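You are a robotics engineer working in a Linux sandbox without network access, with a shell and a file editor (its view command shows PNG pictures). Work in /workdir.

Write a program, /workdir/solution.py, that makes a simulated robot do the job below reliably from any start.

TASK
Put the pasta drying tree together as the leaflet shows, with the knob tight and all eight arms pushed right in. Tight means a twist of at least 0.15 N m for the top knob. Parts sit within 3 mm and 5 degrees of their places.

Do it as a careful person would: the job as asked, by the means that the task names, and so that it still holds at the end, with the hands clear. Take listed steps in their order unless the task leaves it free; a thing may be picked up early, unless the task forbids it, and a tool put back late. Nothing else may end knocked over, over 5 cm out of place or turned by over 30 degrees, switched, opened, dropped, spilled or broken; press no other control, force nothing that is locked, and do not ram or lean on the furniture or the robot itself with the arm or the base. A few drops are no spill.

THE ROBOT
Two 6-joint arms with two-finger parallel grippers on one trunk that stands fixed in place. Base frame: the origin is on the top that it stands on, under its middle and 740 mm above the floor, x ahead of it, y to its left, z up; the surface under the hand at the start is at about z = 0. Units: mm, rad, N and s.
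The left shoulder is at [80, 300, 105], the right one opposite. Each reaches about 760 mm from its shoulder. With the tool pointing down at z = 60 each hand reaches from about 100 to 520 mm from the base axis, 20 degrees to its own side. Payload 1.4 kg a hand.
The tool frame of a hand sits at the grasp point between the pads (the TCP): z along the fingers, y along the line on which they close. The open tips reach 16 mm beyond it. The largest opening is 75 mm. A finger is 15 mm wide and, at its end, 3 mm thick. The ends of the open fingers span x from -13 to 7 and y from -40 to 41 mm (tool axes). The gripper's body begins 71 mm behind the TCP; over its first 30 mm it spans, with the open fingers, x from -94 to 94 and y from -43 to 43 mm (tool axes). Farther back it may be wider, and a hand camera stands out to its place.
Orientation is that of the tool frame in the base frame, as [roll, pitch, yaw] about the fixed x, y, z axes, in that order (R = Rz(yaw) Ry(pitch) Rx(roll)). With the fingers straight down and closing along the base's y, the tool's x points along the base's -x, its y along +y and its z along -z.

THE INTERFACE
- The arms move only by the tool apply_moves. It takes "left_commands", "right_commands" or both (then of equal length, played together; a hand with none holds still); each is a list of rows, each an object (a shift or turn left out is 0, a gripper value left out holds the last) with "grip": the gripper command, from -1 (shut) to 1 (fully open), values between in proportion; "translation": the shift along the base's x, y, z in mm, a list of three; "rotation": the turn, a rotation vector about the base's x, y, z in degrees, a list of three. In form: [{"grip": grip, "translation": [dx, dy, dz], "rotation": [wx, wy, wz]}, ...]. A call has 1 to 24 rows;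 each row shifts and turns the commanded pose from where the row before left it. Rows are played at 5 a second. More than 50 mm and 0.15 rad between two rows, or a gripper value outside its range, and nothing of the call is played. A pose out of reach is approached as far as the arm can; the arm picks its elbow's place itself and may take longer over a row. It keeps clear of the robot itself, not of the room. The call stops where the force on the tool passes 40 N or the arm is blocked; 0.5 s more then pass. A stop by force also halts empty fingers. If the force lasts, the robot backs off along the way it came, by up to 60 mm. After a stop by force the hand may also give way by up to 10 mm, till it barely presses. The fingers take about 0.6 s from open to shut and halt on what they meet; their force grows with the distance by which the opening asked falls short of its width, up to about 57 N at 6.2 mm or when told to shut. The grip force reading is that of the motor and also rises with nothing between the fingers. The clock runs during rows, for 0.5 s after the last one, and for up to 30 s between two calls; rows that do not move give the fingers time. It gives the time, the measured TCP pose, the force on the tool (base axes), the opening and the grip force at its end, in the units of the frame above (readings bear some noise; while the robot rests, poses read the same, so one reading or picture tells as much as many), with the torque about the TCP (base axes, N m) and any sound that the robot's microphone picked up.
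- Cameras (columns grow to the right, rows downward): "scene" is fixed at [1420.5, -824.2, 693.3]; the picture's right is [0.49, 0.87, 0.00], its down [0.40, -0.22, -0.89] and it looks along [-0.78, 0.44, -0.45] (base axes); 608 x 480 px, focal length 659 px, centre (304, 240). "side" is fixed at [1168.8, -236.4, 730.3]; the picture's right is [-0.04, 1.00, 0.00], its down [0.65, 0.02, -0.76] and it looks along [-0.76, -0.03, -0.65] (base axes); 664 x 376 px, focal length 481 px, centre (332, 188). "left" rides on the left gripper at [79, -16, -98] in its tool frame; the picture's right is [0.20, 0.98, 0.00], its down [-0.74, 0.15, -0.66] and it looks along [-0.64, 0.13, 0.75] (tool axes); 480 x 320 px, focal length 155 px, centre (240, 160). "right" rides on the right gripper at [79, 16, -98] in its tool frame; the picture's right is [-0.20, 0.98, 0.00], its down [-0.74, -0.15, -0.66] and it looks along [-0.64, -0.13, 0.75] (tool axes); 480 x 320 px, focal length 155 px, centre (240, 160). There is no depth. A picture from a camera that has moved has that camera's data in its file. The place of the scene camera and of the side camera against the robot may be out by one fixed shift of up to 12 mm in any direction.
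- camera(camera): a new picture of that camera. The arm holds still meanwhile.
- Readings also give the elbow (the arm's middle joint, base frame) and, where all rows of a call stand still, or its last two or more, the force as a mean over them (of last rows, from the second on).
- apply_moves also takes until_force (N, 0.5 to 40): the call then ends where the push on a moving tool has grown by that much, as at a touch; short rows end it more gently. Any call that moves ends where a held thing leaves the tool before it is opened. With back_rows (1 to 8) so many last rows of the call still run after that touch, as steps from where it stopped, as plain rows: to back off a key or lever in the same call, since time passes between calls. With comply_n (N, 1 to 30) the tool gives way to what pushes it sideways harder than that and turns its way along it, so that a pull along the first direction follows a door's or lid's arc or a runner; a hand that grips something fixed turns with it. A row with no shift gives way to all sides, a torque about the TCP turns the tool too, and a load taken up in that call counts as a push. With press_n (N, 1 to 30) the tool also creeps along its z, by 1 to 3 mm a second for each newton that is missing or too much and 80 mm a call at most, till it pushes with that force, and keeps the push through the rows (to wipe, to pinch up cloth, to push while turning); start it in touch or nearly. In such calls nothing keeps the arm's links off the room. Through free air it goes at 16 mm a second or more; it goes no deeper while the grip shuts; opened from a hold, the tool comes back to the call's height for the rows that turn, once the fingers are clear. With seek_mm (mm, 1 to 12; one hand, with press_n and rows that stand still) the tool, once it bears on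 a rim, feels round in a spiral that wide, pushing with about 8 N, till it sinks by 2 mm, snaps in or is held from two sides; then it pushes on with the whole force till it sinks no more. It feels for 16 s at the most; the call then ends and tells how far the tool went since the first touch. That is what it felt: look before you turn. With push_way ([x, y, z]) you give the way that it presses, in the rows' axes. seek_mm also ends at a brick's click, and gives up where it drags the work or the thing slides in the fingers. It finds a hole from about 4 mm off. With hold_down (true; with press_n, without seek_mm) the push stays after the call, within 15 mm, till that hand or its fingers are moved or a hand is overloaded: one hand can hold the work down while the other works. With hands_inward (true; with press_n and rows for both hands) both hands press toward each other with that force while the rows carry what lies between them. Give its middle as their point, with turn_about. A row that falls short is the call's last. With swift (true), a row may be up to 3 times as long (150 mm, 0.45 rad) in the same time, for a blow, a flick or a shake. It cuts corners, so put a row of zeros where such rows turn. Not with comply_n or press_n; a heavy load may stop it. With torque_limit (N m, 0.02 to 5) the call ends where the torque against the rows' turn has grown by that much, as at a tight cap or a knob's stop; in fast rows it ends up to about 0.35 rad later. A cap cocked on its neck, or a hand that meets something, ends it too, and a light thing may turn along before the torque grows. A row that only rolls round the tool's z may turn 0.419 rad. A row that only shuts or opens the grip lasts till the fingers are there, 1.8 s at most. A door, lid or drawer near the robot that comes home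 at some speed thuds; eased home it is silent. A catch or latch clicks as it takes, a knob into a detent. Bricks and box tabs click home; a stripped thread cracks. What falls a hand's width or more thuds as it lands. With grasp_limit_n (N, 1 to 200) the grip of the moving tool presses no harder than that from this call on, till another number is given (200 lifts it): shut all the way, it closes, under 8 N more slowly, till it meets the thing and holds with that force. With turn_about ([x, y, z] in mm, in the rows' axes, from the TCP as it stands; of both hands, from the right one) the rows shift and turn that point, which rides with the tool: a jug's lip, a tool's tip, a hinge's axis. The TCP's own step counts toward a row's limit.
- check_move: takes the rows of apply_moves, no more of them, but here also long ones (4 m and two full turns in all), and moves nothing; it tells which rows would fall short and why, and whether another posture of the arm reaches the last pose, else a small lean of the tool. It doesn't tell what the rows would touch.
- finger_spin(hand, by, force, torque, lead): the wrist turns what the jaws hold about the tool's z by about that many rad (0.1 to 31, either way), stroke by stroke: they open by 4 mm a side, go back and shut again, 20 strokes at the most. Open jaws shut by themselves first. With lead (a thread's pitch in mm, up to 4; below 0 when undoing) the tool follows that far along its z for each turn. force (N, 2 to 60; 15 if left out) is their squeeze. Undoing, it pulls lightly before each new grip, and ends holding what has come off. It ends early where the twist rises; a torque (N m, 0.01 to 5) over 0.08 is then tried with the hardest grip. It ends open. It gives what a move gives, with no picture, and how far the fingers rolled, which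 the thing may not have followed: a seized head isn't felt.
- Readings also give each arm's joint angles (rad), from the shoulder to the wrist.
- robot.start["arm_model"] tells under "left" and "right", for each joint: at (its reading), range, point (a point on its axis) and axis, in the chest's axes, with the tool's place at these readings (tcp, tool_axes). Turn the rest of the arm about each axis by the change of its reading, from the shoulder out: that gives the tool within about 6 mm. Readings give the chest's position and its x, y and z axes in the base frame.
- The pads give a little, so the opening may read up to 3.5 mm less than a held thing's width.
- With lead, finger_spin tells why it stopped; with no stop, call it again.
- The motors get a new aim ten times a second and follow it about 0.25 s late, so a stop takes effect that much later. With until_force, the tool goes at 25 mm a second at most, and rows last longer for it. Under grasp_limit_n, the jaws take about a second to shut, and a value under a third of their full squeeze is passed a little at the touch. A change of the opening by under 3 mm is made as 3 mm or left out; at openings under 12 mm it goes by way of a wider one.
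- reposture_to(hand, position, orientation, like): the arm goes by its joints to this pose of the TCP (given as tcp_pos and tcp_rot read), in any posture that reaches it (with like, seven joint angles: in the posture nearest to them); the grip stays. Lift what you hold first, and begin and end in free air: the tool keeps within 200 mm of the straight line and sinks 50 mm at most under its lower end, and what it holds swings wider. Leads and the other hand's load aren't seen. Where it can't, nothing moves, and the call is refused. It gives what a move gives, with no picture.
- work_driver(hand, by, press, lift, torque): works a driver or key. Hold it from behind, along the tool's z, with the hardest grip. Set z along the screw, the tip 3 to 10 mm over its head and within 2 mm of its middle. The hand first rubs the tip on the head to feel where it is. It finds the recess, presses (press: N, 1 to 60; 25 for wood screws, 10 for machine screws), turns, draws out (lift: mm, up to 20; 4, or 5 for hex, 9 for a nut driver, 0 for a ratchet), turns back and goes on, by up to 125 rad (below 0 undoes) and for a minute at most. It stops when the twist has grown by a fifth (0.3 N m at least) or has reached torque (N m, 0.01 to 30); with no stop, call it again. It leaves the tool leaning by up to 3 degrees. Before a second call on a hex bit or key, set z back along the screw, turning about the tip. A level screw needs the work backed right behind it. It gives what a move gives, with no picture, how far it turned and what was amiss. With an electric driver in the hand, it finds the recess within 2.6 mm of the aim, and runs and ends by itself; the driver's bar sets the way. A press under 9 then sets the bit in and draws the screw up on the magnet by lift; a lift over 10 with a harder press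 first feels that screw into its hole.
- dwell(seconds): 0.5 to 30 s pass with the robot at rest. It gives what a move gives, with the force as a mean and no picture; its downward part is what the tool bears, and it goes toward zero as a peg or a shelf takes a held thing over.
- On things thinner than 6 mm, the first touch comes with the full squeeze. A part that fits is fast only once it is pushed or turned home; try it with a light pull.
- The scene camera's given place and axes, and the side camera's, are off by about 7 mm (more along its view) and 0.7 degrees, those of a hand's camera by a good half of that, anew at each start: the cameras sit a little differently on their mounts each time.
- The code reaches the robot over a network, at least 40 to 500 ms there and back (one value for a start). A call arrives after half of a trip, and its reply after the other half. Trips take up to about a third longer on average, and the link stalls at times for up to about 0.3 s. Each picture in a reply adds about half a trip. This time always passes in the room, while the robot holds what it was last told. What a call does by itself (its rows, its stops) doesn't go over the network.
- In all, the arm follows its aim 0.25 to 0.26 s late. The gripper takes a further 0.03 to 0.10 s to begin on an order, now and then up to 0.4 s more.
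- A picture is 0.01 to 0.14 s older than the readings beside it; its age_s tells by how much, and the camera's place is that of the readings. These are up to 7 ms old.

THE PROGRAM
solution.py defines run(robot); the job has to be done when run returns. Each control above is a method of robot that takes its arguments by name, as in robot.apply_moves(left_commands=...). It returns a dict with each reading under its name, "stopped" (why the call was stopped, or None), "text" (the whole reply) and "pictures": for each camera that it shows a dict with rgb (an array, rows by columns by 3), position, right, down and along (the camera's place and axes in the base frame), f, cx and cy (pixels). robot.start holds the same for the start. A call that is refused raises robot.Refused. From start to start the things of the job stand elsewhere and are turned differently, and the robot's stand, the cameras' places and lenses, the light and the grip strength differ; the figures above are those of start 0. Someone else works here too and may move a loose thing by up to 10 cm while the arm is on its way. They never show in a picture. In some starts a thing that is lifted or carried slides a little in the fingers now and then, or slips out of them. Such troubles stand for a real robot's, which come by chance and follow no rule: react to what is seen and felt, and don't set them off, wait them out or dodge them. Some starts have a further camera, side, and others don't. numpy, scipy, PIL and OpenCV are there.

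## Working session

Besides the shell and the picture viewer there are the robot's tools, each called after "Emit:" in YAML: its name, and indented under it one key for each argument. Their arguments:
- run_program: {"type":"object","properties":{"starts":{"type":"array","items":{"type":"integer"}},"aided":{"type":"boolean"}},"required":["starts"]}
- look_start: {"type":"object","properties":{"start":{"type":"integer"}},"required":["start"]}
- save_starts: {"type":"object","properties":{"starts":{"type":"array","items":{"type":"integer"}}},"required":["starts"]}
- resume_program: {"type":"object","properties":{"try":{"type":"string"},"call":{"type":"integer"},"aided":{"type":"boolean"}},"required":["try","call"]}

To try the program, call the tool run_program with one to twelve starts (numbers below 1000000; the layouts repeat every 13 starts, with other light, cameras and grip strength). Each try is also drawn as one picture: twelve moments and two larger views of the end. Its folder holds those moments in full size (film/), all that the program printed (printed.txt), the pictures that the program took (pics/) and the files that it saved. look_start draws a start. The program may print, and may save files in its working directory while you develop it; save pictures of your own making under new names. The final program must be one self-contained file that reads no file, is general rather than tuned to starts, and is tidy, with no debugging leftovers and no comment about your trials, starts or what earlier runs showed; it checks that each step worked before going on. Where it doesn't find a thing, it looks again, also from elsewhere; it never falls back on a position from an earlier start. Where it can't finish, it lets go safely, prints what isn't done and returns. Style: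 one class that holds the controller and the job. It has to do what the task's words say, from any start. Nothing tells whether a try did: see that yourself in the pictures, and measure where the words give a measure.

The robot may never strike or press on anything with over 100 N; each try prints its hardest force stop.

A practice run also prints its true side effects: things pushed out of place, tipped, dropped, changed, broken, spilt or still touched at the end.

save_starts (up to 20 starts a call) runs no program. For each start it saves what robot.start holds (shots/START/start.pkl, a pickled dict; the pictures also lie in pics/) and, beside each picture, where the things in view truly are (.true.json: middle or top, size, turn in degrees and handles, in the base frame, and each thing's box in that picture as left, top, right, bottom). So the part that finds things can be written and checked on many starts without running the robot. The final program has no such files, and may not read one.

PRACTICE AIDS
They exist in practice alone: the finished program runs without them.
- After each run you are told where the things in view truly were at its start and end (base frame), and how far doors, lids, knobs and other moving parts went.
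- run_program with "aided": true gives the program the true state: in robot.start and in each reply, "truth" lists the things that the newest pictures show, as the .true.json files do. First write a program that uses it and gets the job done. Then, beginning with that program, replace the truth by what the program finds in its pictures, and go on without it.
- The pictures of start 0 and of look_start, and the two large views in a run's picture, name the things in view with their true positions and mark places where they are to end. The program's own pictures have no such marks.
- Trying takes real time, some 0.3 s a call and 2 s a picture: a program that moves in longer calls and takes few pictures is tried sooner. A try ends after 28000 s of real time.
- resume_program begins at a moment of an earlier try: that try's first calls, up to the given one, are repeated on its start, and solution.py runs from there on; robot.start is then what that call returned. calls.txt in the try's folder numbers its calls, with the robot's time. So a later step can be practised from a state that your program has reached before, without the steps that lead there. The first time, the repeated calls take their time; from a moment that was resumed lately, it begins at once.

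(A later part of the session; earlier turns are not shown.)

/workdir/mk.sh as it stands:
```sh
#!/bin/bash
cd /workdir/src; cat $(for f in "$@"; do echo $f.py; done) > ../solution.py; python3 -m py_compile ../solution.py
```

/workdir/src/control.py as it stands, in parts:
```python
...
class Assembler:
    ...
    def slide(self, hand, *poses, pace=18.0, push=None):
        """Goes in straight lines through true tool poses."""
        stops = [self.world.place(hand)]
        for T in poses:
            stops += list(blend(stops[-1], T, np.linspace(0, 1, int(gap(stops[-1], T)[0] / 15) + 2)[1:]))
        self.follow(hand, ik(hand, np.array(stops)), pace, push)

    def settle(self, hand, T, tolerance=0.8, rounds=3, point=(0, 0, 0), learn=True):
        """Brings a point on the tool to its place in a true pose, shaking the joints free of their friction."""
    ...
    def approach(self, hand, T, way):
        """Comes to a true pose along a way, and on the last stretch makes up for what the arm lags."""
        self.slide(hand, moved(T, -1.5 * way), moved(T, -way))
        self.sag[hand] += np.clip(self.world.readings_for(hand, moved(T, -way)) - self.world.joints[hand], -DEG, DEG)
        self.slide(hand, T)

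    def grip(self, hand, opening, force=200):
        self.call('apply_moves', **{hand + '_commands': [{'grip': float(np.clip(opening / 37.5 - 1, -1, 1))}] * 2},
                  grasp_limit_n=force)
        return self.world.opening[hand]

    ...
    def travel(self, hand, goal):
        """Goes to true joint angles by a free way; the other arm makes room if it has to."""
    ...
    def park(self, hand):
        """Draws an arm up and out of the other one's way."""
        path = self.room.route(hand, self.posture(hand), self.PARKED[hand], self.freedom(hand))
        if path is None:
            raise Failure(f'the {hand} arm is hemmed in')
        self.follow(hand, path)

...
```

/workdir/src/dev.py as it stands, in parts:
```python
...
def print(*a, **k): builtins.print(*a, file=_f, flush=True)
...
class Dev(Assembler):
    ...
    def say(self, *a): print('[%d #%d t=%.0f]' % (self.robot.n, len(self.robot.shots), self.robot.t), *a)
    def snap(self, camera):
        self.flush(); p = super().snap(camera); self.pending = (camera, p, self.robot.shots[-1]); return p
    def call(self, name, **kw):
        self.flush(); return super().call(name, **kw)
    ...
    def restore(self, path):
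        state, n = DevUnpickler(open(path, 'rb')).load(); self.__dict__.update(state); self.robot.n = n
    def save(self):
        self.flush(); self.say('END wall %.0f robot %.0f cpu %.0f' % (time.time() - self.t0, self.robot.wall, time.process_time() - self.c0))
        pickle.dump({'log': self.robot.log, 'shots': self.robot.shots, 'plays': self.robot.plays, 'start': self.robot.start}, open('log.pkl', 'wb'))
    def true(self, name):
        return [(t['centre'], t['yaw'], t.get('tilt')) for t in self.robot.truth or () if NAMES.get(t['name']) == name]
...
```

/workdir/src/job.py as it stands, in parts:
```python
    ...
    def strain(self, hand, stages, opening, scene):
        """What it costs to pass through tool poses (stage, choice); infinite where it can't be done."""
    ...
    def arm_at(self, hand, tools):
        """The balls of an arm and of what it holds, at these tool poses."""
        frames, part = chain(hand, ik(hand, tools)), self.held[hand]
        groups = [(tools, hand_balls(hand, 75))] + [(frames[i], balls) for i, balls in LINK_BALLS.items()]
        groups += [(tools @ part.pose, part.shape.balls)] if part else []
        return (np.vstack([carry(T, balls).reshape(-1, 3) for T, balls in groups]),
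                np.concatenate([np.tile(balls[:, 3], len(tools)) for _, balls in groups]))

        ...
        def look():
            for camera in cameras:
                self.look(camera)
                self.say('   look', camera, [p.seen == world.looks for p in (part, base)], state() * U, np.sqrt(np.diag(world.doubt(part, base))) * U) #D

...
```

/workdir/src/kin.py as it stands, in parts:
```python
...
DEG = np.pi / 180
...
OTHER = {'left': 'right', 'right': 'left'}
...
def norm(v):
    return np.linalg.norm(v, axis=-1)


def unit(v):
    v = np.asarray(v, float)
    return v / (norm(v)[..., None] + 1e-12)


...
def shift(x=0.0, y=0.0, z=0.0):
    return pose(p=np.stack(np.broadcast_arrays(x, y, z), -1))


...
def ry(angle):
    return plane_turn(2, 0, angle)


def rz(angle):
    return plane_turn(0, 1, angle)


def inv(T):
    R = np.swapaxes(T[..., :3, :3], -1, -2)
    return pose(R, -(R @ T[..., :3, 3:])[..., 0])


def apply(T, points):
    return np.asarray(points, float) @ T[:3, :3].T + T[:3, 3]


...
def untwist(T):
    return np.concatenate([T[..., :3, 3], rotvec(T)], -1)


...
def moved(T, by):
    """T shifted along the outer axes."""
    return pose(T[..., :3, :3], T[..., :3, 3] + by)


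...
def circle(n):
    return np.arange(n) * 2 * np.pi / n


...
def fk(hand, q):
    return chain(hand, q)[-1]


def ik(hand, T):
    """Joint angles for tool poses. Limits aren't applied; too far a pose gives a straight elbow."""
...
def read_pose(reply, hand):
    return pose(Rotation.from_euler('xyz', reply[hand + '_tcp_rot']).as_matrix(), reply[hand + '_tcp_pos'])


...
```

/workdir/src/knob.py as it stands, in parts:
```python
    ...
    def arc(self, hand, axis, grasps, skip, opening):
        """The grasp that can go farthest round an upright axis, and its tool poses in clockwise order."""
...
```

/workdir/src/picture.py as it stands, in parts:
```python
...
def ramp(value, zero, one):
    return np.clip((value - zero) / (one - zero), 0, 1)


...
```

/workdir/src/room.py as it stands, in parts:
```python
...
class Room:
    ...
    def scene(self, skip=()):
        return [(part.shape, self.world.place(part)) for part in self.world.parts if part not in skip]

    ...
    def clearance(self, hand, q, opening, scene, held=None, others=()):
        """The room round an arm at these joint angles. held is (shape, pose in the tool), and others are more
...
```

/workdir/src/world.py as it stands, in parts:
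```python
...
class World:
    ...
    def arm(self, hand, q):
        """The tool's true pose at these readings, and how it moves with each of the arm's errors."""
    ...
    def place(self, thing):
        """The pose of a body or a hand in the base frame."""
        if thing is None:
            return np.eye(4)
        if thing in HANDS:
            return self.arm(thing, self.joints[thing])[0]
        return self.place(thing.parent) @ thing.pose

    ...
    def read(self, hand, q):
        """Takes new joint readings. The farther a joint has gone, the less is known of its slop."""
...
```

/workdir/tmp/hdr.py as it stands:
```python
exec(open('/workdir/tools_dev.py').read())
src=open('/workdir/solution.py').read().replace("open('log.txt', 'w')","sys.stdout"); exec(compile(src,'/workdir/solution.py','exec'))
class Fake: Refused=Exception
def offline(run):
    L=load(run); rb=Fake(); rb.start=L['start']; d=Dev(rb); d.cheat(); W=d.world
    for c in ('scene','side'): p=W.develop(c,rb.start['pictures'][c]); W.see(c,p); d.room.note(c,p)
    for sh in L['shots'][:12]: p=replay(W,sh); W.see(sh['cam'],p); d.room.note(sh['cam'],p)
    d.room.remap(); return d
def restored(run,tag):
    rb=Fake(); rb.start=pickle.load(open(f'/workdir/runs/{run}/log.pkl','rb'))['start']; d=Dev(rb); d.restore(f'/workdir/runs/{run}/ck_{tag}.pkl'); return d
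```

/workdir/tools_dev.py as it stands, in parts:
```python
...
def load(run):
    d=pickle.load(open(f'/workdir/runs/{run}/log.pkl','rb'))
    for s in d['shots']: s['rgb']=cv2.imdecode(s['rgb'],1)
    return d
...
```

```bash
cd /workdir
cat > src/x5.py <<'EOF'

def run(robot):
    d = Dev(robot)
    try:
        d.restore('/workdir/runs/016_start4/ck_screwed.pkl'); W = d.world
        knob, post = d.part['knob'], d.part['post']
        grasps = shift(z=22) @ ry(np.pi - np.arange(50, 95, 10) * DEG)
        d.park('right')
        hand = 'left'
        A = inv(W.place(knob)) @ d.arc(hand, W.place(knob), grasps, [knob], 56)
        G = (post.shape.symmetries[:, None] @ post.shape.grasps[0]).reshape(-1, 4, 4)
        T = W.place(post) @ G
        cost = d.strain('right', np.array([T, T @ shift(z=-58)]), 50, d.room.scene([post]))
        room = np.full(len(T), 0.0); ok = np.isfinite(cost)
        room[ok] = d.room.clearance('right', ik('right', T[ok]), 50, None, others=[d.arm_at(hand, W.place(knob) @ A[::4])])
        k = np.argmin(cost + 10 * ramp(room, 45, 20) + np.tile(post.shape.grasps[2], 4))
        d.say('hold', cost[k], room[k], G[k], ik('right', T[k]) / DEG)
        d.travel('right', ik('right', T[k] @ shift(z=-58))); d.grip('right', 50); d.look('right')
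        t = W.place(post) @ G[k]; d.approach('right', t, 24 * t[:3, 2]); d.settle('right', t, rounds=1); d.say(d.grip('right', 0, 40))
        d.travel(hand, ik(hand, W.place(knob) @ A[0] @ shift(z=-58))); d.look(hand)
        d.slide(hand, W.place(knob) @ A[0]); d.settle(hand, W.place(knob) @ A[0], rounds=1); d.look(hand)
        def tell(tag, k):
            d.call('dwell', seconds=1); m = d.reply[hand + '_moment']; f = d.reply[hand + '_ft_force']
            b = untwist(inv(W.place(knob) @ A[k]) @ W.place(hand)) * U
            d.snap('scene')
            d.say(tag, k, b, m, f, d.reply['right_moment'], d.true('knob'), d.true('post'), d.true('lower foot'))
        for stroke in range(2):
            d.grip(hand, 0, 200); tell('grip', 0)
            for k in range(0, len(A) - 3, 3):
                d.slide(hand, *(W.place(knob) @ A[k + 1:k + 4]), pace=30); tell('turn', k + 3)
            d.grip(hand, 56); tell('open', k + 3)
            d.slide(hand, *(W.place(knob) @ A[k + 2::-1]), pace=40)
        d.slide(hand, W.place(hand) @ shift(z=-58))
    except Exception:
        print(traceback.format_exc())
    finally:
        d.save()
EOF
./mk.sh kin shapes picture world room control job knob arms dev x5
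```

```text
(no output)
```

Emit:
resume_program:
  try: "016_start4"
  call: 429
  aided: true

```text
start 4: the program ran to its end; ended at 1184 s after 84 calls; force stops 0; side effects: tree hub1 is still touched; picture: runs/033_start4/film.png
truly, at the start (base frame, mm): lower cross foot middle [258.0, -188.0, 15.0], turned 29.0 degrees; upper cross foot middle [237.0, -33.0, 15.0], turned -169.0 degrees; pasta tree post middle [213.0, -524.0, 14.0], turned 80.0 degrees; pale hub middle [210.0, -359.0, 13.0], turned -81.0 degrees; drying arm middle [286.0, -733.0, 18.0], turned 102.0 degrees; drying arm middle [280.0, -701.0, 18.0], turned 102.0 degrees; drying arm middle [273.0, -670.0, 18.0], turned 102.0 degrees; drying arm middle [266.0, -639.0, 18.0], turned 102.0 degrees; dark hub middle [138.0, -751.0, 13.0], turned -150.0 degrees; drying arm middle [276.0, 57.0, 18.0], turned 95.0 degrees; drying arm middle [273.0, 89.0, 18.0], turned 95.0 degrees; drying arm middle [270.0, 121.0, 18.0], turned 95.0 degrees; drying arm middle [267.0, 153.0, 18.0], turned 95.0 degrees; spacer collar middle [104.0, 97.0, 15.0], turned 165.0 degrees; top knob middle [311.0, 218.0, 18.0], turned 149.0 degrees; dowel rest middle [272.0, 104.0, 8.0], turned -175.0 degrees
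truly, at the end (base frame, mm): lower cross foot middle [305.0, -96.0, 15.0], turned -6.0 degrees; upper cross foot middle [305.0, -96.0, 15.0], turned -96.0 degrees; pasta tree post middle [306.0, -95.0, 152.0], turned -7.0 degrees; pale hub middle [307.0, -94.0, 223.0], turned -6.0 degrees; drying arm middle [286.0, -733.0, 18.0], turned 102.0 degrees; drying arm middle [280.0, -701.0, 18.0], turned 102.0 degrees; drying arm middle [273.0, -670.0, 18.0], turned 102.0 degrees; drying arm middle [266.0, -639.0, 18.0], turned 102.0 degrees; dark hub middle [308.0, -94.0, 279.0], turned 38.0 degrees; drying arm middle [276.0, 57.0, 18.0], turned 95.0 degrees; drying arm middle [273.0, 89.0, 18.0], turned 95.0 degrees; drying arm middle [270.0, 121.0, 18.0], turned 95.0 degrees; drying arm middle [267.0, 153.0, 18.0], turned 95.0 degrees; spacer collar middle [307.0, -95.0, 251.0], turned 95.0 degrees; top knob middle [308.0, -93.0, 309.0], turned 13.0 degrees; dowel rest middle [272.0, 104.0, 8.0], turned -175.0 degrees
```

```bash
cd /workdir && W=300 ./lg 033_start4
```

```text
[431 #0 t=1025] hold 0.3135214829131165 45.0 [[ -0. -1. 0. -0. ]
 [ -0.34 0. 0.94 -3.76]
 [ -0.94 0. -0.34 106.37]
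 [ 0. 0. 0. 1. ]] [ 14.91 -13.22 140.46 10.27 -62.43 -44.09]
[439 #1 t=1047] 48.7
[450 #4 t=1071] grip 0 [ 1.51 0.06 -1. 0.03 1.45 0.45] [0.09, 0.01, -0.01] [-0.5, -4.6, 3.7] [-0.09, 0.09, -0.06] [([309.0, -92.0, 310.0], 178.0, 1)] [([307.0, -94.0, 152.0], -4.0, 1)] [([304.0, -95.0, 15.0], -5.0, 0)]
[453 #5 t=1077] turn 3 [ 0.92 3.42 -2.1 -0.71 1.59 -0.17] [-0.03, -0.01, 0.21] [-0.3, -5.8, 2.0] [-0.02, 0.02, -0.15] [([306.0, -90.0, 310.0], 164.0, 1)] [([305.0, -93.0, 152.0], -4.0, 1)] [([304.0, -95.0, 15.0], -5.0, 0)]
[456 #6 t=1082] turn 6 [ 0.55 3.74 -2.87 -0.43 1.25 -0.38] [0.0, 0.05, 0.18] [0.7, -5.2, 2.7] [-0.07, -0.05, -0.19] [([306.0, -90.0, 310.0], 149.0, 1)] [([305.0, -93.0, 152.0], -4.0, 1)] [([304.0, -95.0, 15.0], -5.0, 0)]
[459 #7 t=1087] turn 9 [ 0.56 3.91 -3.1 -1.1 1.37 -0.44] [-0.03, 0.11, 0.24] [0.7, -3.7, 1.8] [-0.04, -0.11, -0.16] [([307.0, -90.0, 310.0], 134.0, 1)] [([305.0, -93.0, 152.0], -4.0, 1)] [([304.0, -95.0, 15.0], -5.0, 0)]
[462 #8 t=1092] turn 12 [ 0.4 4.33 -3.95 -1.63 1.28 -0.4 ] [-0.06, 0.16, 0.23] [1.9, -4.6, 2.3] [-0.1, -0.11, -0.24] [([307.0, -91.0, 309.0], 120.0, 1)] [([306.0, -93.0, 152.0], -5.0, 1)] [([304.0, -95.0, 15.0], -5.0, 0)]
[465 #9 t=1096] turn 15 [ 0.45 5.79 -3.57 -2.31 1.71 -0.55] [-0.17, 0.04, 0.41] [-3.4, 1.2, -0.8] [-0.06, -0.04, -0.29] [([309.0, -92.0, 310.0], 106.0, 1)] [([306.0, -93.0, 152.0], -5.0, 1)] [([304.0, -95.0, 15.0], -5.0, 0)]
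[468 #10 t=1101] turn 18 [ 0.66 6.92 -3.06 -3.08 1.99 -0.88] [-0.07, 0.09, 0.47] [-3.4, 1.6, -1.1] [0.0, -0.11, -0.39] [([311.0, -93.0, 309.0], 92.0, 1)] [([307.0, -94.0, 152.0], -6.0, 1)] [([304.0, -95.0, 15.0], -5.0, 0)]
[471 #11 t=1106] turn 21 [ 1.48 7.45 -4.49 -3.25 2.61 -0.99] [0.01, 0.13, 0.49] [-3.3, 1.0, -0.2] [-0.1, -0.14, -0.42] [([311.0, -94.0, 309.0], 77.0, 1)] [([308.0, -95.0, 152.0], -6.0, 1)] [([304.0, -95.0, 15.0], -5.0, 0)]
[474 #12 t=1111] turn 24 [ 2.3 4.85 -5.6 -3.34 3.41 -0.69] [0.14, 0.14, 0.51] [-4.1, 0.0, 0.7] [-0.23, -0.21, -0.46] [([311.0, -94.0, 309.0], 63.0, 1)] [([307.0, -95.0, 152.0], -6.0, 1)] [([304.0, -95.0, 15.0], -5.0, 0)]
[477 #13 t=1115] open 24 [-2.85 -0.55 -3.85 -0.91 1.72 1.03] [0.03, -0.05, 0.04] [-5.5, 1.7, -3.9] [-0.03, 0.01, -0.1] [([310.0, -94.0, 309.0], 63.0, 1)] [([307.0, -94.0, 152.0], -6.0, 1)] [([304.0, -95.0, 15.0], -5.0, 0)]
[482 #14 t=1127] grip 0 [-6.17 2. -3.88 0.49 0.89 -1.22] [-0.08, 0.0, 0.01] [1.3, 4.5, 0.5] [-0.01, -0.06, -0.01] [([306.0, -92.0, 309.0], 64.0, 1)] [([305.0, -93.0, 152.0], -5.0, 1)] [([304.0, -95.0, 15.0], -5.0, 0)]
[485 #15 t=1134] turn 3 [-7.4 4.02 -1.76 -1.18 0.1 -2.12] [-0.06, -0.02, 0.43] [-0.2, -5.4, 3.7] [0.01, -0.01, -0.33] [([307.0, -90.0, 309.0], 51.0, 1)] [([306.0, -93.0, 152.0], -6.0, 1)] [([304.0, -95.0, 15.0], -5.0, 0)]
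[488 #16 t=1139] turn 6 [-7.82 5.17 -2.45 -1.79 -0.23 -2.38] [-0.14, 0.07, 0.5] [0.2, -5.6, 3.7] [0.01, -0.09, -0.44] [([308.0, -90.0, 309.0], 37.0, 1)] [([306.0, -93.0, 152.0], -6.0, 1)] [([304.0, -95.0, 15.0], -5.0, 0)]
[491 #17 t=1144] turn 9 [-7.79 6.4 -2.95 -2.47 -0.12 -2.3 ] [-0.17, 0.2, 0.54] [1.2, -4.4, 2.6] [0.02, -0.11, -0.45] [([309.0, -90.0, 309.0], 24.0, 1)] [([307.0, -93.0, 152.0], -7.0, 1)] [([304.0, -95.0, 15.0], -5.0, 0)]
[494 #18 t=1148] turn 12 [-8.09 6.46 -4.12 -2.05 -0.35 -1.01] [-0.06, 0.2, 0.42] [0.8, -4.3, 3.3] [-0.03, -0.11, -0.36] [([309.0, -90.0, 309.0], 20.0, 1)] [([307.0, -93.0, 152.0], -7.0, 1)] [([304.0, -95.0, 15.0], -5.0, 0)]
[497 #19 t=1153] turn 15 [-7.12 8.24 -5.13 -3.53 0.17 -0.88] [-0.17, 0.13, 0.67] [-3.8, 1.4, -0.3] [-0.03, -0.1, -0.49] [([312.0, -92.0, 309.0], 17.0, 2)] [([308.0, -94.0, 153.0], -7.0, 2)] [([304.0, -96.0, 15.0], -6.0, 0)]
[500 #20 t=1158] turn 18 [-6.98 7.09 -5.15 -3.07 0.71 0.4 ] [-0.13, 0.1, 0.41] [-2.9, 2.3, 0.0] [-0.11, -0.16, -0.37] [([311.0, -93.0, 309.0], 16.0, 1)] [([308.0, -94.0, 152.0], -7.0, 1)] [([305.0, -96.0, 15.0], -6.0, 0)]
[503 #21 t=1163] turn 21 [-6.45 8.22 -6.76 -3.75 1.85 0.17] [-0.01, 0.15, 0.68] [-3.4, 0.8, -0.4] [-0.07, -0.16, -0.49] [([313.0, -95.0, 309.0], 12.0, 1)] [([309.0, -95.0, 153.0], -8.0, 2)] [([305.0, -96.0, 15.0], -6.0, 0)]
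[506 #22 t=1168] turn 24 [-5.81 5.38 -6.36 -2.86 2.69 1.63] [0.0, 0.06, 0.53] [-4.9, 0.1, 0.5] [-0.18, -0.2, -0.45] [([311.0, -94.0, 309.0], 12.0, 1)] [([308.0, -95.0, 152.0], -7.0, 1)] [([305.0, -96.0, 15.0], -6.0, 0)]
[509 #23 t=1172] open 24 [-5.39 0.77 -5.03 -1.13 1.92 1.56] [0.0, -0.05, 0.07] [-4.4, 1.5, -3.2] [-0.02, -0.01, -0.07] [([310.0, -94.0, 309.0], 12.0, 1)] [([308.0, -95.0, 152.0], -7.0, 1)] [([305.0, -96.0, 15.0], -6.0, 0)]
 | 513 apply_moves None ['left hand out of reach, approached as far as the arm can: row 11 (row 11: joint 4 at its end (1 is at the shoulder); short by 3.0 mm and 0.017 rad)']
 d.slide(hand, W.place(hand) @ shift(z=-58))
 q0 = dict(self.world.joints); super().play(commands, **kw)
 raise Failure(f"a move was cut short ({reply['stopped']})")
<run_path>.Failure: a move was cut short (None)

[513 #23 t=1184] END wall 362 robot 360 cpu 3
```

```bash
cd /workdir
cat > tmp/a.py <<'EOF'
import pickle
L=pickle.load(open('/workdir/runs/033_start4/log.pkl','rb'))
for i,(n,r) in enumerate(L['log'][:16]): print(i+430,n,r.get('time'),r.get('right_gripper_width'),r.get('right_grasp_force'),r.get('left_gripper_width'),r.get('stopped'))
import glob
for f in ['012_start4','030_start4','015_start4']:
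    L=pickle.load(open(f'/workdir/runs/{f}/log.pkl','rb')); log=[r for n,r in L['log'] if 'time' in r and 'right_gripper_width' in r]
    print(f,[(round(b['time']-a['time'],1),a['right_gripper_width'],b['right_gripper_width']) for a,b in zip(log,log[1:]) if abs(a['right_gripper_width']-b['right_gripper_width'])>1.5][:24])
EOF
./py tmp/a.py; sed -n 436,444p runs/033_start4/calls.txt | cut -c1-200
```

```text
430 apply_moves 1024.1 55.9 0.0 75.0 None
431 apply_moves 1025.1 55.9 0.1 75.0 None
432 apply_moves 1030.8 55.9 0.1 75.0 None
433 apply_moves 1032.6 55.9 0.0 75.0 None
434 apply_moves 1033.8 49.8 0.1 75.0 None
435 camera None None None None None
436 apply_moves 1037.4 49.8 0.2 75.0 None
437 apply_moves 1039.8 49.8 0.0 75.0 None
438 apply_moves 1045.2 49.8 0.0 75.0 None
439 apply_moves 1046.6 48.7 40.3 75.0 None
440 apply_moves 1052.5 48.7 40.8 75.0 None
441 check_move None None None None None
442 apply_moves 1056.5 48.7 41.0 75.0 None
443 camera None None None None None
444 check_move None None None None None
445 apply_moves 1061.4 48.7 40.7 74.3 None
012_start4 [(3.8, 75.0, 62.0), (1.8, 62.0, 39.8), (2.2, 39.8, 61.7), (1.9, 61.7, 39.8), (1.4, 39.8, 61.7), (2.1, 61.7, 49.7), (1.8, 49.7, 27.6), (1.4, 27.6, 49.6), (3.5, 49.6, 74.6), (1.6, 74.6, 57.5), (1.5, 57.5, 74.6), (3.2, 74.6, 57.5), (1.8, 57.5, 33.7), (1.4, 33.7, 57.7), (17.0, 57.7, 74.8), (1.8, 74.8, 57.5), (1.4, 57.5, 75.0), (1.7, 75.0, 57.5), (1.5, 57.5, 74.6)]
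030_start4 [(1.4, 55.9, 23.8), (2.2, 23.8, 11.3), (2.6, 11.3, 24.4), (2.2, 24.4, 11.1), (2.5, 11.1, 24.1), (2.5, 24.1, 11.5), (2.6, 11.5, 24.5)]
015_start4 [(2.4, 55.6, 32.8), (1.4, 32.8, 55.9), (2.4, 55.9, 32.9), (1.4, 32.9, 55.9), (2.3, 55.9, 33.0), (1.4, 33.0, 56.0), (2.4, 56.0, 33.0), (1.4, 33.0, 56.1), (2.5, 56.1, 33.0), (1.4, 33.0, 56.1), (2.4, 56.1, 33.0), (1.5, 33.0, 56.0), (2.4, 56.0, 32.9), (1.4, 33.0, 56.0), (2.3, 56.0, 33.0), (1.4, 33.0, 56.0), (2.4, 56.0, 33.0), (1.4, 33.0, 56.0), (2.4, 56.0, 33.0), (1.4, 33.0, 56.1), (2.6, 56.1, 33.0), (1.4, 33.0, 56.0), (2.4, 56.0, 33.0), (1.4, 33.0, 56.0)]
436 1037.4 s apply_moves
437 1039.8 s apply_moves
438 1045.2 s apply_moves
439 1046.6 s apply_moves
440 1052.5 s apply_moves
441 1052.8 s check_move
442 1056.5 s apply_moves
443 1056.8 s camera
444 1057.4 s check_move
```

View /workdir/runs/033_start4/film.png

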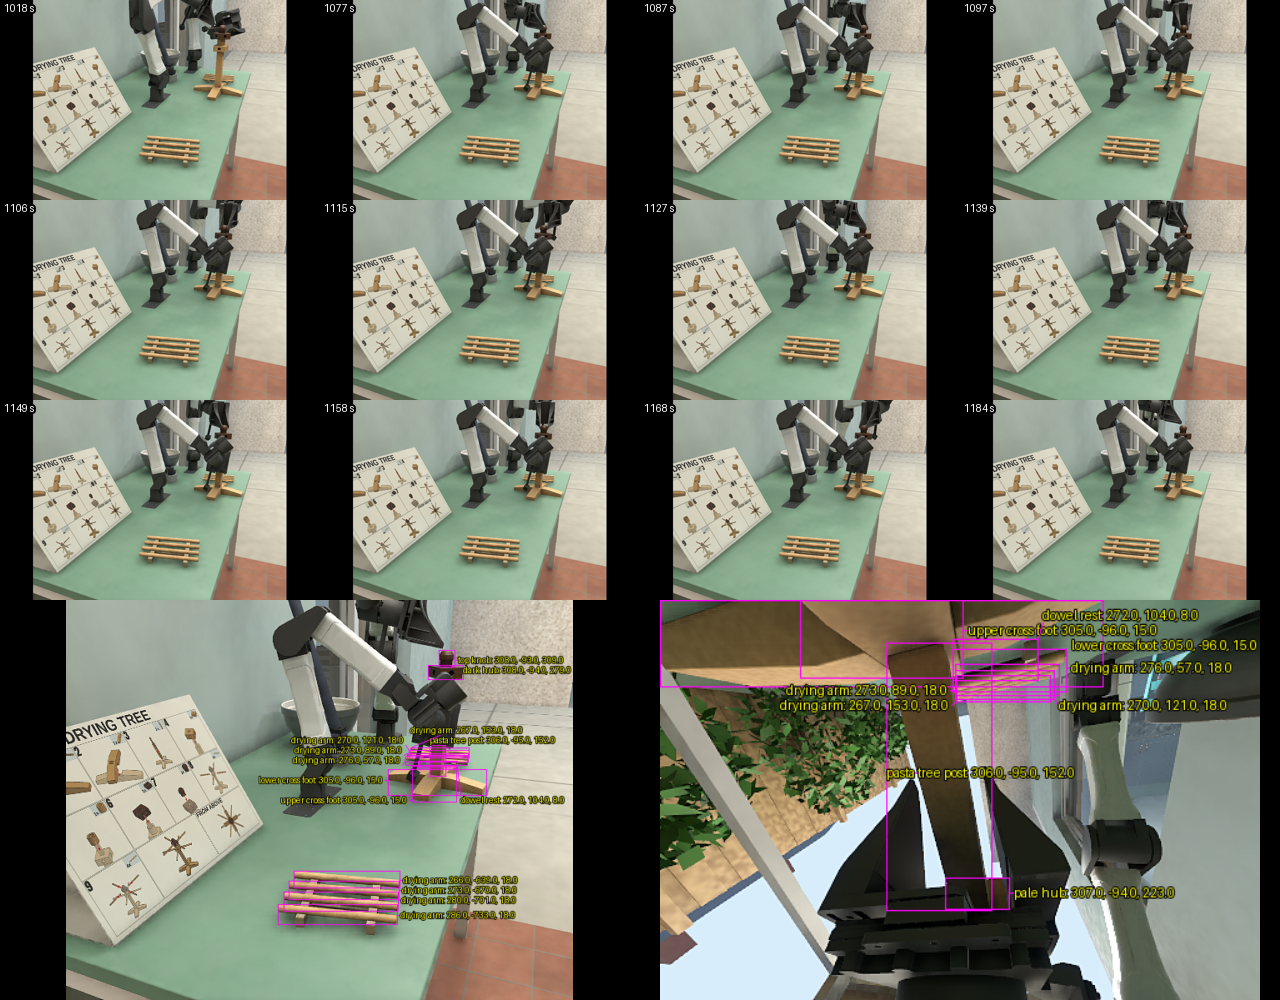

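```bash
cd /workdir && ls runs/033_start4/film | tail -5; cat > tmp/a.py <<'EOF'
exec(open('/workdir/tmp/hdr.py').read())
L=load('033_start4')
r=L['log'][-3][1]
T=read_pose(r,'right'); print(T)
d=restored('016_start4','screwed'); W=d.world
W.read('right',ik('right',T)); P=moved(rz(-6*DEG),(307,-94,210))
X=inv(W.place('right'))@P
print(apply(X,[(29,29,0),(-29,29,0),(29,-29,0),(-29,-29,0),(29,-29,26),(-29,-29,26)]))
print(apply(X,[(14,14,-100),(-14,14,-100),(14,-14,-100),(-14,-14,-100)]))
s=L['shots'][-1]; print(s['cam'])
im=[s['rgb'] for s in L['shots'] if s['cam']=='scene'][3]
cv2.imwrite('tmp/m.png',cv2.resize(im[0:240,300:560,::-1],None,fx=3.5,fy=3.5,interpolation=cv2.INTER_CUBIC))
EOF
./py tmp/a.py
```

```text
07_1139s.png
08_1149s.png
09_1158s.png
10_1168s.png
11_1184s.png
[[ -0.05  -0.99   0.09 304.5 ]
 [ -0.33   0.1    0.94 -97.  ]
 [ -0.94   0.02  -0.34 109.3 ]
 [  0.     0.     0.     1.  ]]
[[-107.57  -31.05   -5.14]
 [-108.1    26.94   -4.54]
 [ -87.45  -30.3   -59.54]
 [ -87.98   27.69  -58.93]
 [-111.83  -30.43  -68.56]
 [-112.37   27.56  -67.95]]
[[ -8.71 -15.35  15.64]
 [ -8.97  12.64  15.93]
 [  1.   -14.99 -10.62]
 [  0.74  13.01 -10.33]]
scene
```

View /workdir/tmp/m.png

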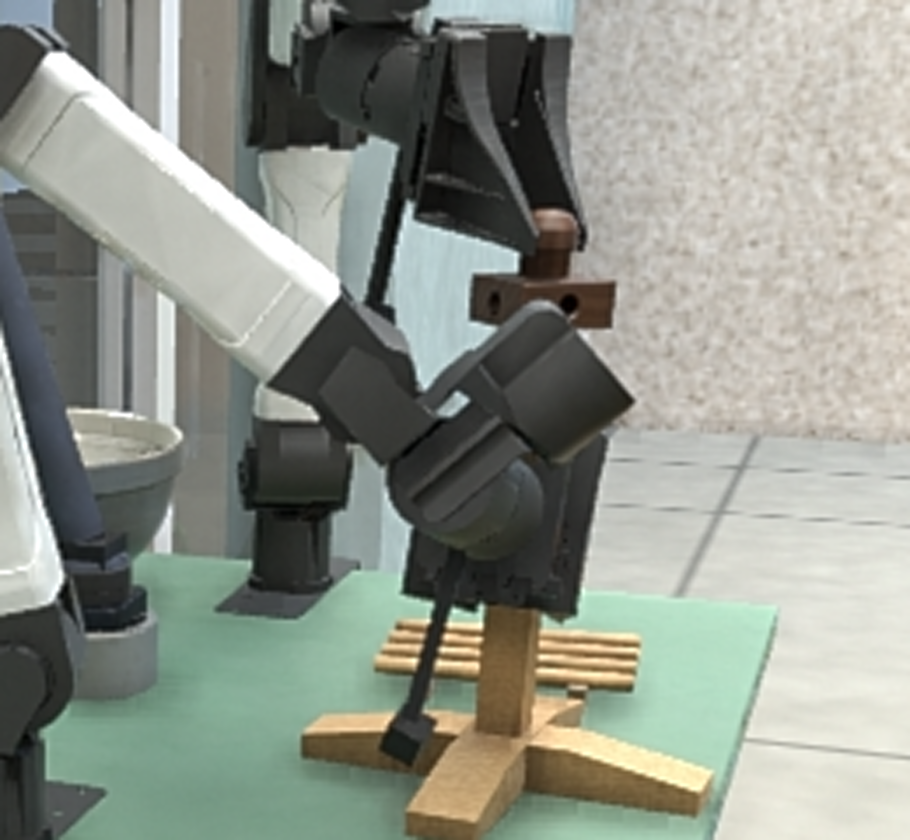

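```bash
cd /workdir && cat > tmp/a.py <<'EOF'
exec(open('/workdir/tmp/hdr.py').read())
L=load('030_start4'); d=restored('030_start4','planted5'); W=d.world
rows=[]
for i,s in enumerate(L['shots']):
    c=s['cam']; o=OTHER[c]
    T=W.arm(o,s['joints'][o])[0]; X=inv(s['camera'])@T
    P=apply(X,[(-94,0,-60),(0,0,0),(-50,0,-70)]); px=240+155*P[:,0]/P[:,2],160+155*P[:,1]/P[:,2]
    if P[:,2].min()>30 and np.all((px[0]>15)&(px[0]<465)&(px[1]>15)&(px[1]<305)):
        eye=inv(X)[:3,3]; v=unit(eye-[-60,0,-50]); rows.append((abs(v[1])-norm(eye)/600,i,eye))
rows.sort(key=lambda r:-r[0]); seen=[]; ims=[]
for sc,i,eye in rows:
    if any(norm(eye-e)<40 for e in seen): continue
    seen.append(eye); s=L['shots'][i]; c=s['cam']; o=OTHER[c]; X=inv(s['camera'])@W.arm(o,s['joints'][o])[0]; print(i,eye,s['opening'][o])
    k=5; im=cv2.resize(np.uint8(255*(s['rgb']/255.)**0.6),None,fx=k,fy=k,interpolation=cv2.INTER_CUBIC); sg=np.sign(eye[1]); y=sg*(s['opening'][o]/2+4)
    def pr(p): P=apply(X,p); return (np.array([s['cx'],s['cy']])+s['f']*P[:2]/P[2])*k
    for x in range(-100,21,10):
        for z in range(-80,21,10): cv2.circle(im,tuple(np.int32(pr((x,y,z)))),2,(255,255,0) if (x%50 and z%50) else (255,0,0),-1)
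    c0=pr((-45,y,-40)).astype(int); im=cv2.copyMakeBorder(im,400,400,400,400,0); ims.append(im[c0[1]+100:c0[1]+700,c0[0]+100:c0[0]+700])
    if len(ims)==2: break
cv2.imwrite('tmp/m.png',np.hstack(ims)[...,::-1])
EOF
./py tmp/a.py
```

```text
19 [  94.96 -158.52 -141.32] 11.2
5 [ 133.64 -164.58 -121.06] 11.2
```

View /workdir/tmp/m.png

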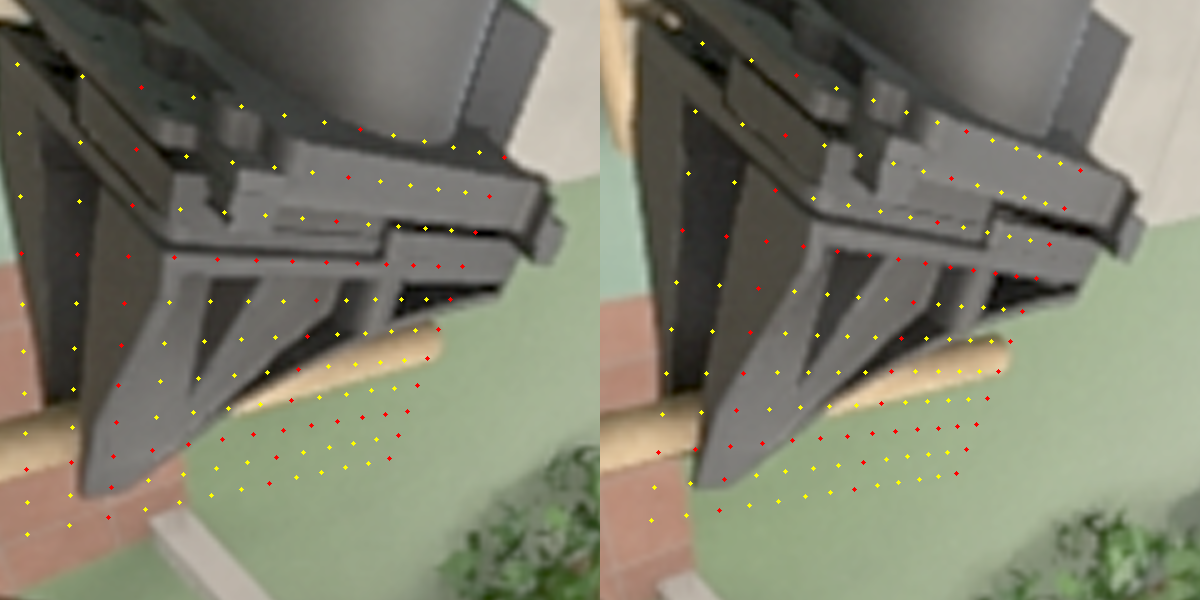

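```bash
cd /workdir && cat > tmp/a.py <<'EOF'
exec(open('/workdir/tmp/hdr.py').read())
L=load('033_start4')
for h,q0,c,q1,held,n in L['plays'][-1:]: print(h,q0/DEG,c[-1]/DEG,q1/DEG)
r=L['log'][-1][1]; print(np.array(r['left_joint angles'])/DEG, r['text'][:300])
print([(j['range']) for j in L['start']['arm_model']['left']['joints']] if isinstance(L['start']['arm_model']['left'],dict) and 'joints' in L['start']['arm_model']['left'] else L['start']['arm_model']['left'])
T=fk('left',c[-1])@shift(z=-58); print(ik('left',T)/DEG)
EOF
./py tmp/a.py
```

```text
left [-38.31  18.82  64.17  45.83  71.79  38.27] [-77.13  29.33  46.96  67.48 -77.76 -52.36] [-76.47  30.25  42.22  72.36 -75.32 -54.31]
[ 79.53  39.99   0.    19.48  86.92 165.93  64.8 ] time: 1183.9
left_tcp_pos: [289.2, -104.7, 345.0]
left_tcp_rot: [-2.485, 1.313, -2.424]
left_ft_force: [-0.8, 3.8, -0.9]
left_moment: [-0.01, 0.03, -0.04]
left_gripper_width: 56.1
left_grasp_force: 0.1
left_joint angles: [1.388, 0.698, 0.0, 0.34, 1.517, 2.896, 1.131]
left_elbow: [95.0, 113.1, 307.0]
{'at': [0.0089, 0.43267, 0.0, 1.3275, 1.38317, 1.55963, 0.01326], 'range': [[-2.58309, 3.01942], [-1.53589, 2.05949], [0.0, 0.0], [0.03491, 3.05433], [-1.53589, 1.53589], [0.03491, 3.10669], [-2.05949, 2.05949]], 'point': [[60.0, 300.0, -40.9], [80.0, 299.8, 0.0], [80.0, 299.8, 0.0], [190.7, 298.8, 239.7], [442.6, 296.6, 252.5], [482.0, 296.3, 178.5], [442.4, 296.2, 143.2]], 'axis': [[0.0, 0.0, -1.0], [0.0088, 1.0, 0.0], [0.0, 0.0, 0.0], [0.0088, 1.0, 0.0], [0.0088, 1.0, 0.0], [1.0, -0.0088, -0.0017], [0.0018, 0.0112, 0.9999]], 'slides': [False, False, False, False, False, False, False], 'tcp': [398.2, 294.6, 12.3], 'tool_axes': [[-1.0, -0.0044, 0.0019], [-0.0045, 0.9999, -0.0112], [-0.0018, -0.0112, -0.9999]]}
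[-85.01  47.02  13.76 122.52 -80.14 -92.57]
```

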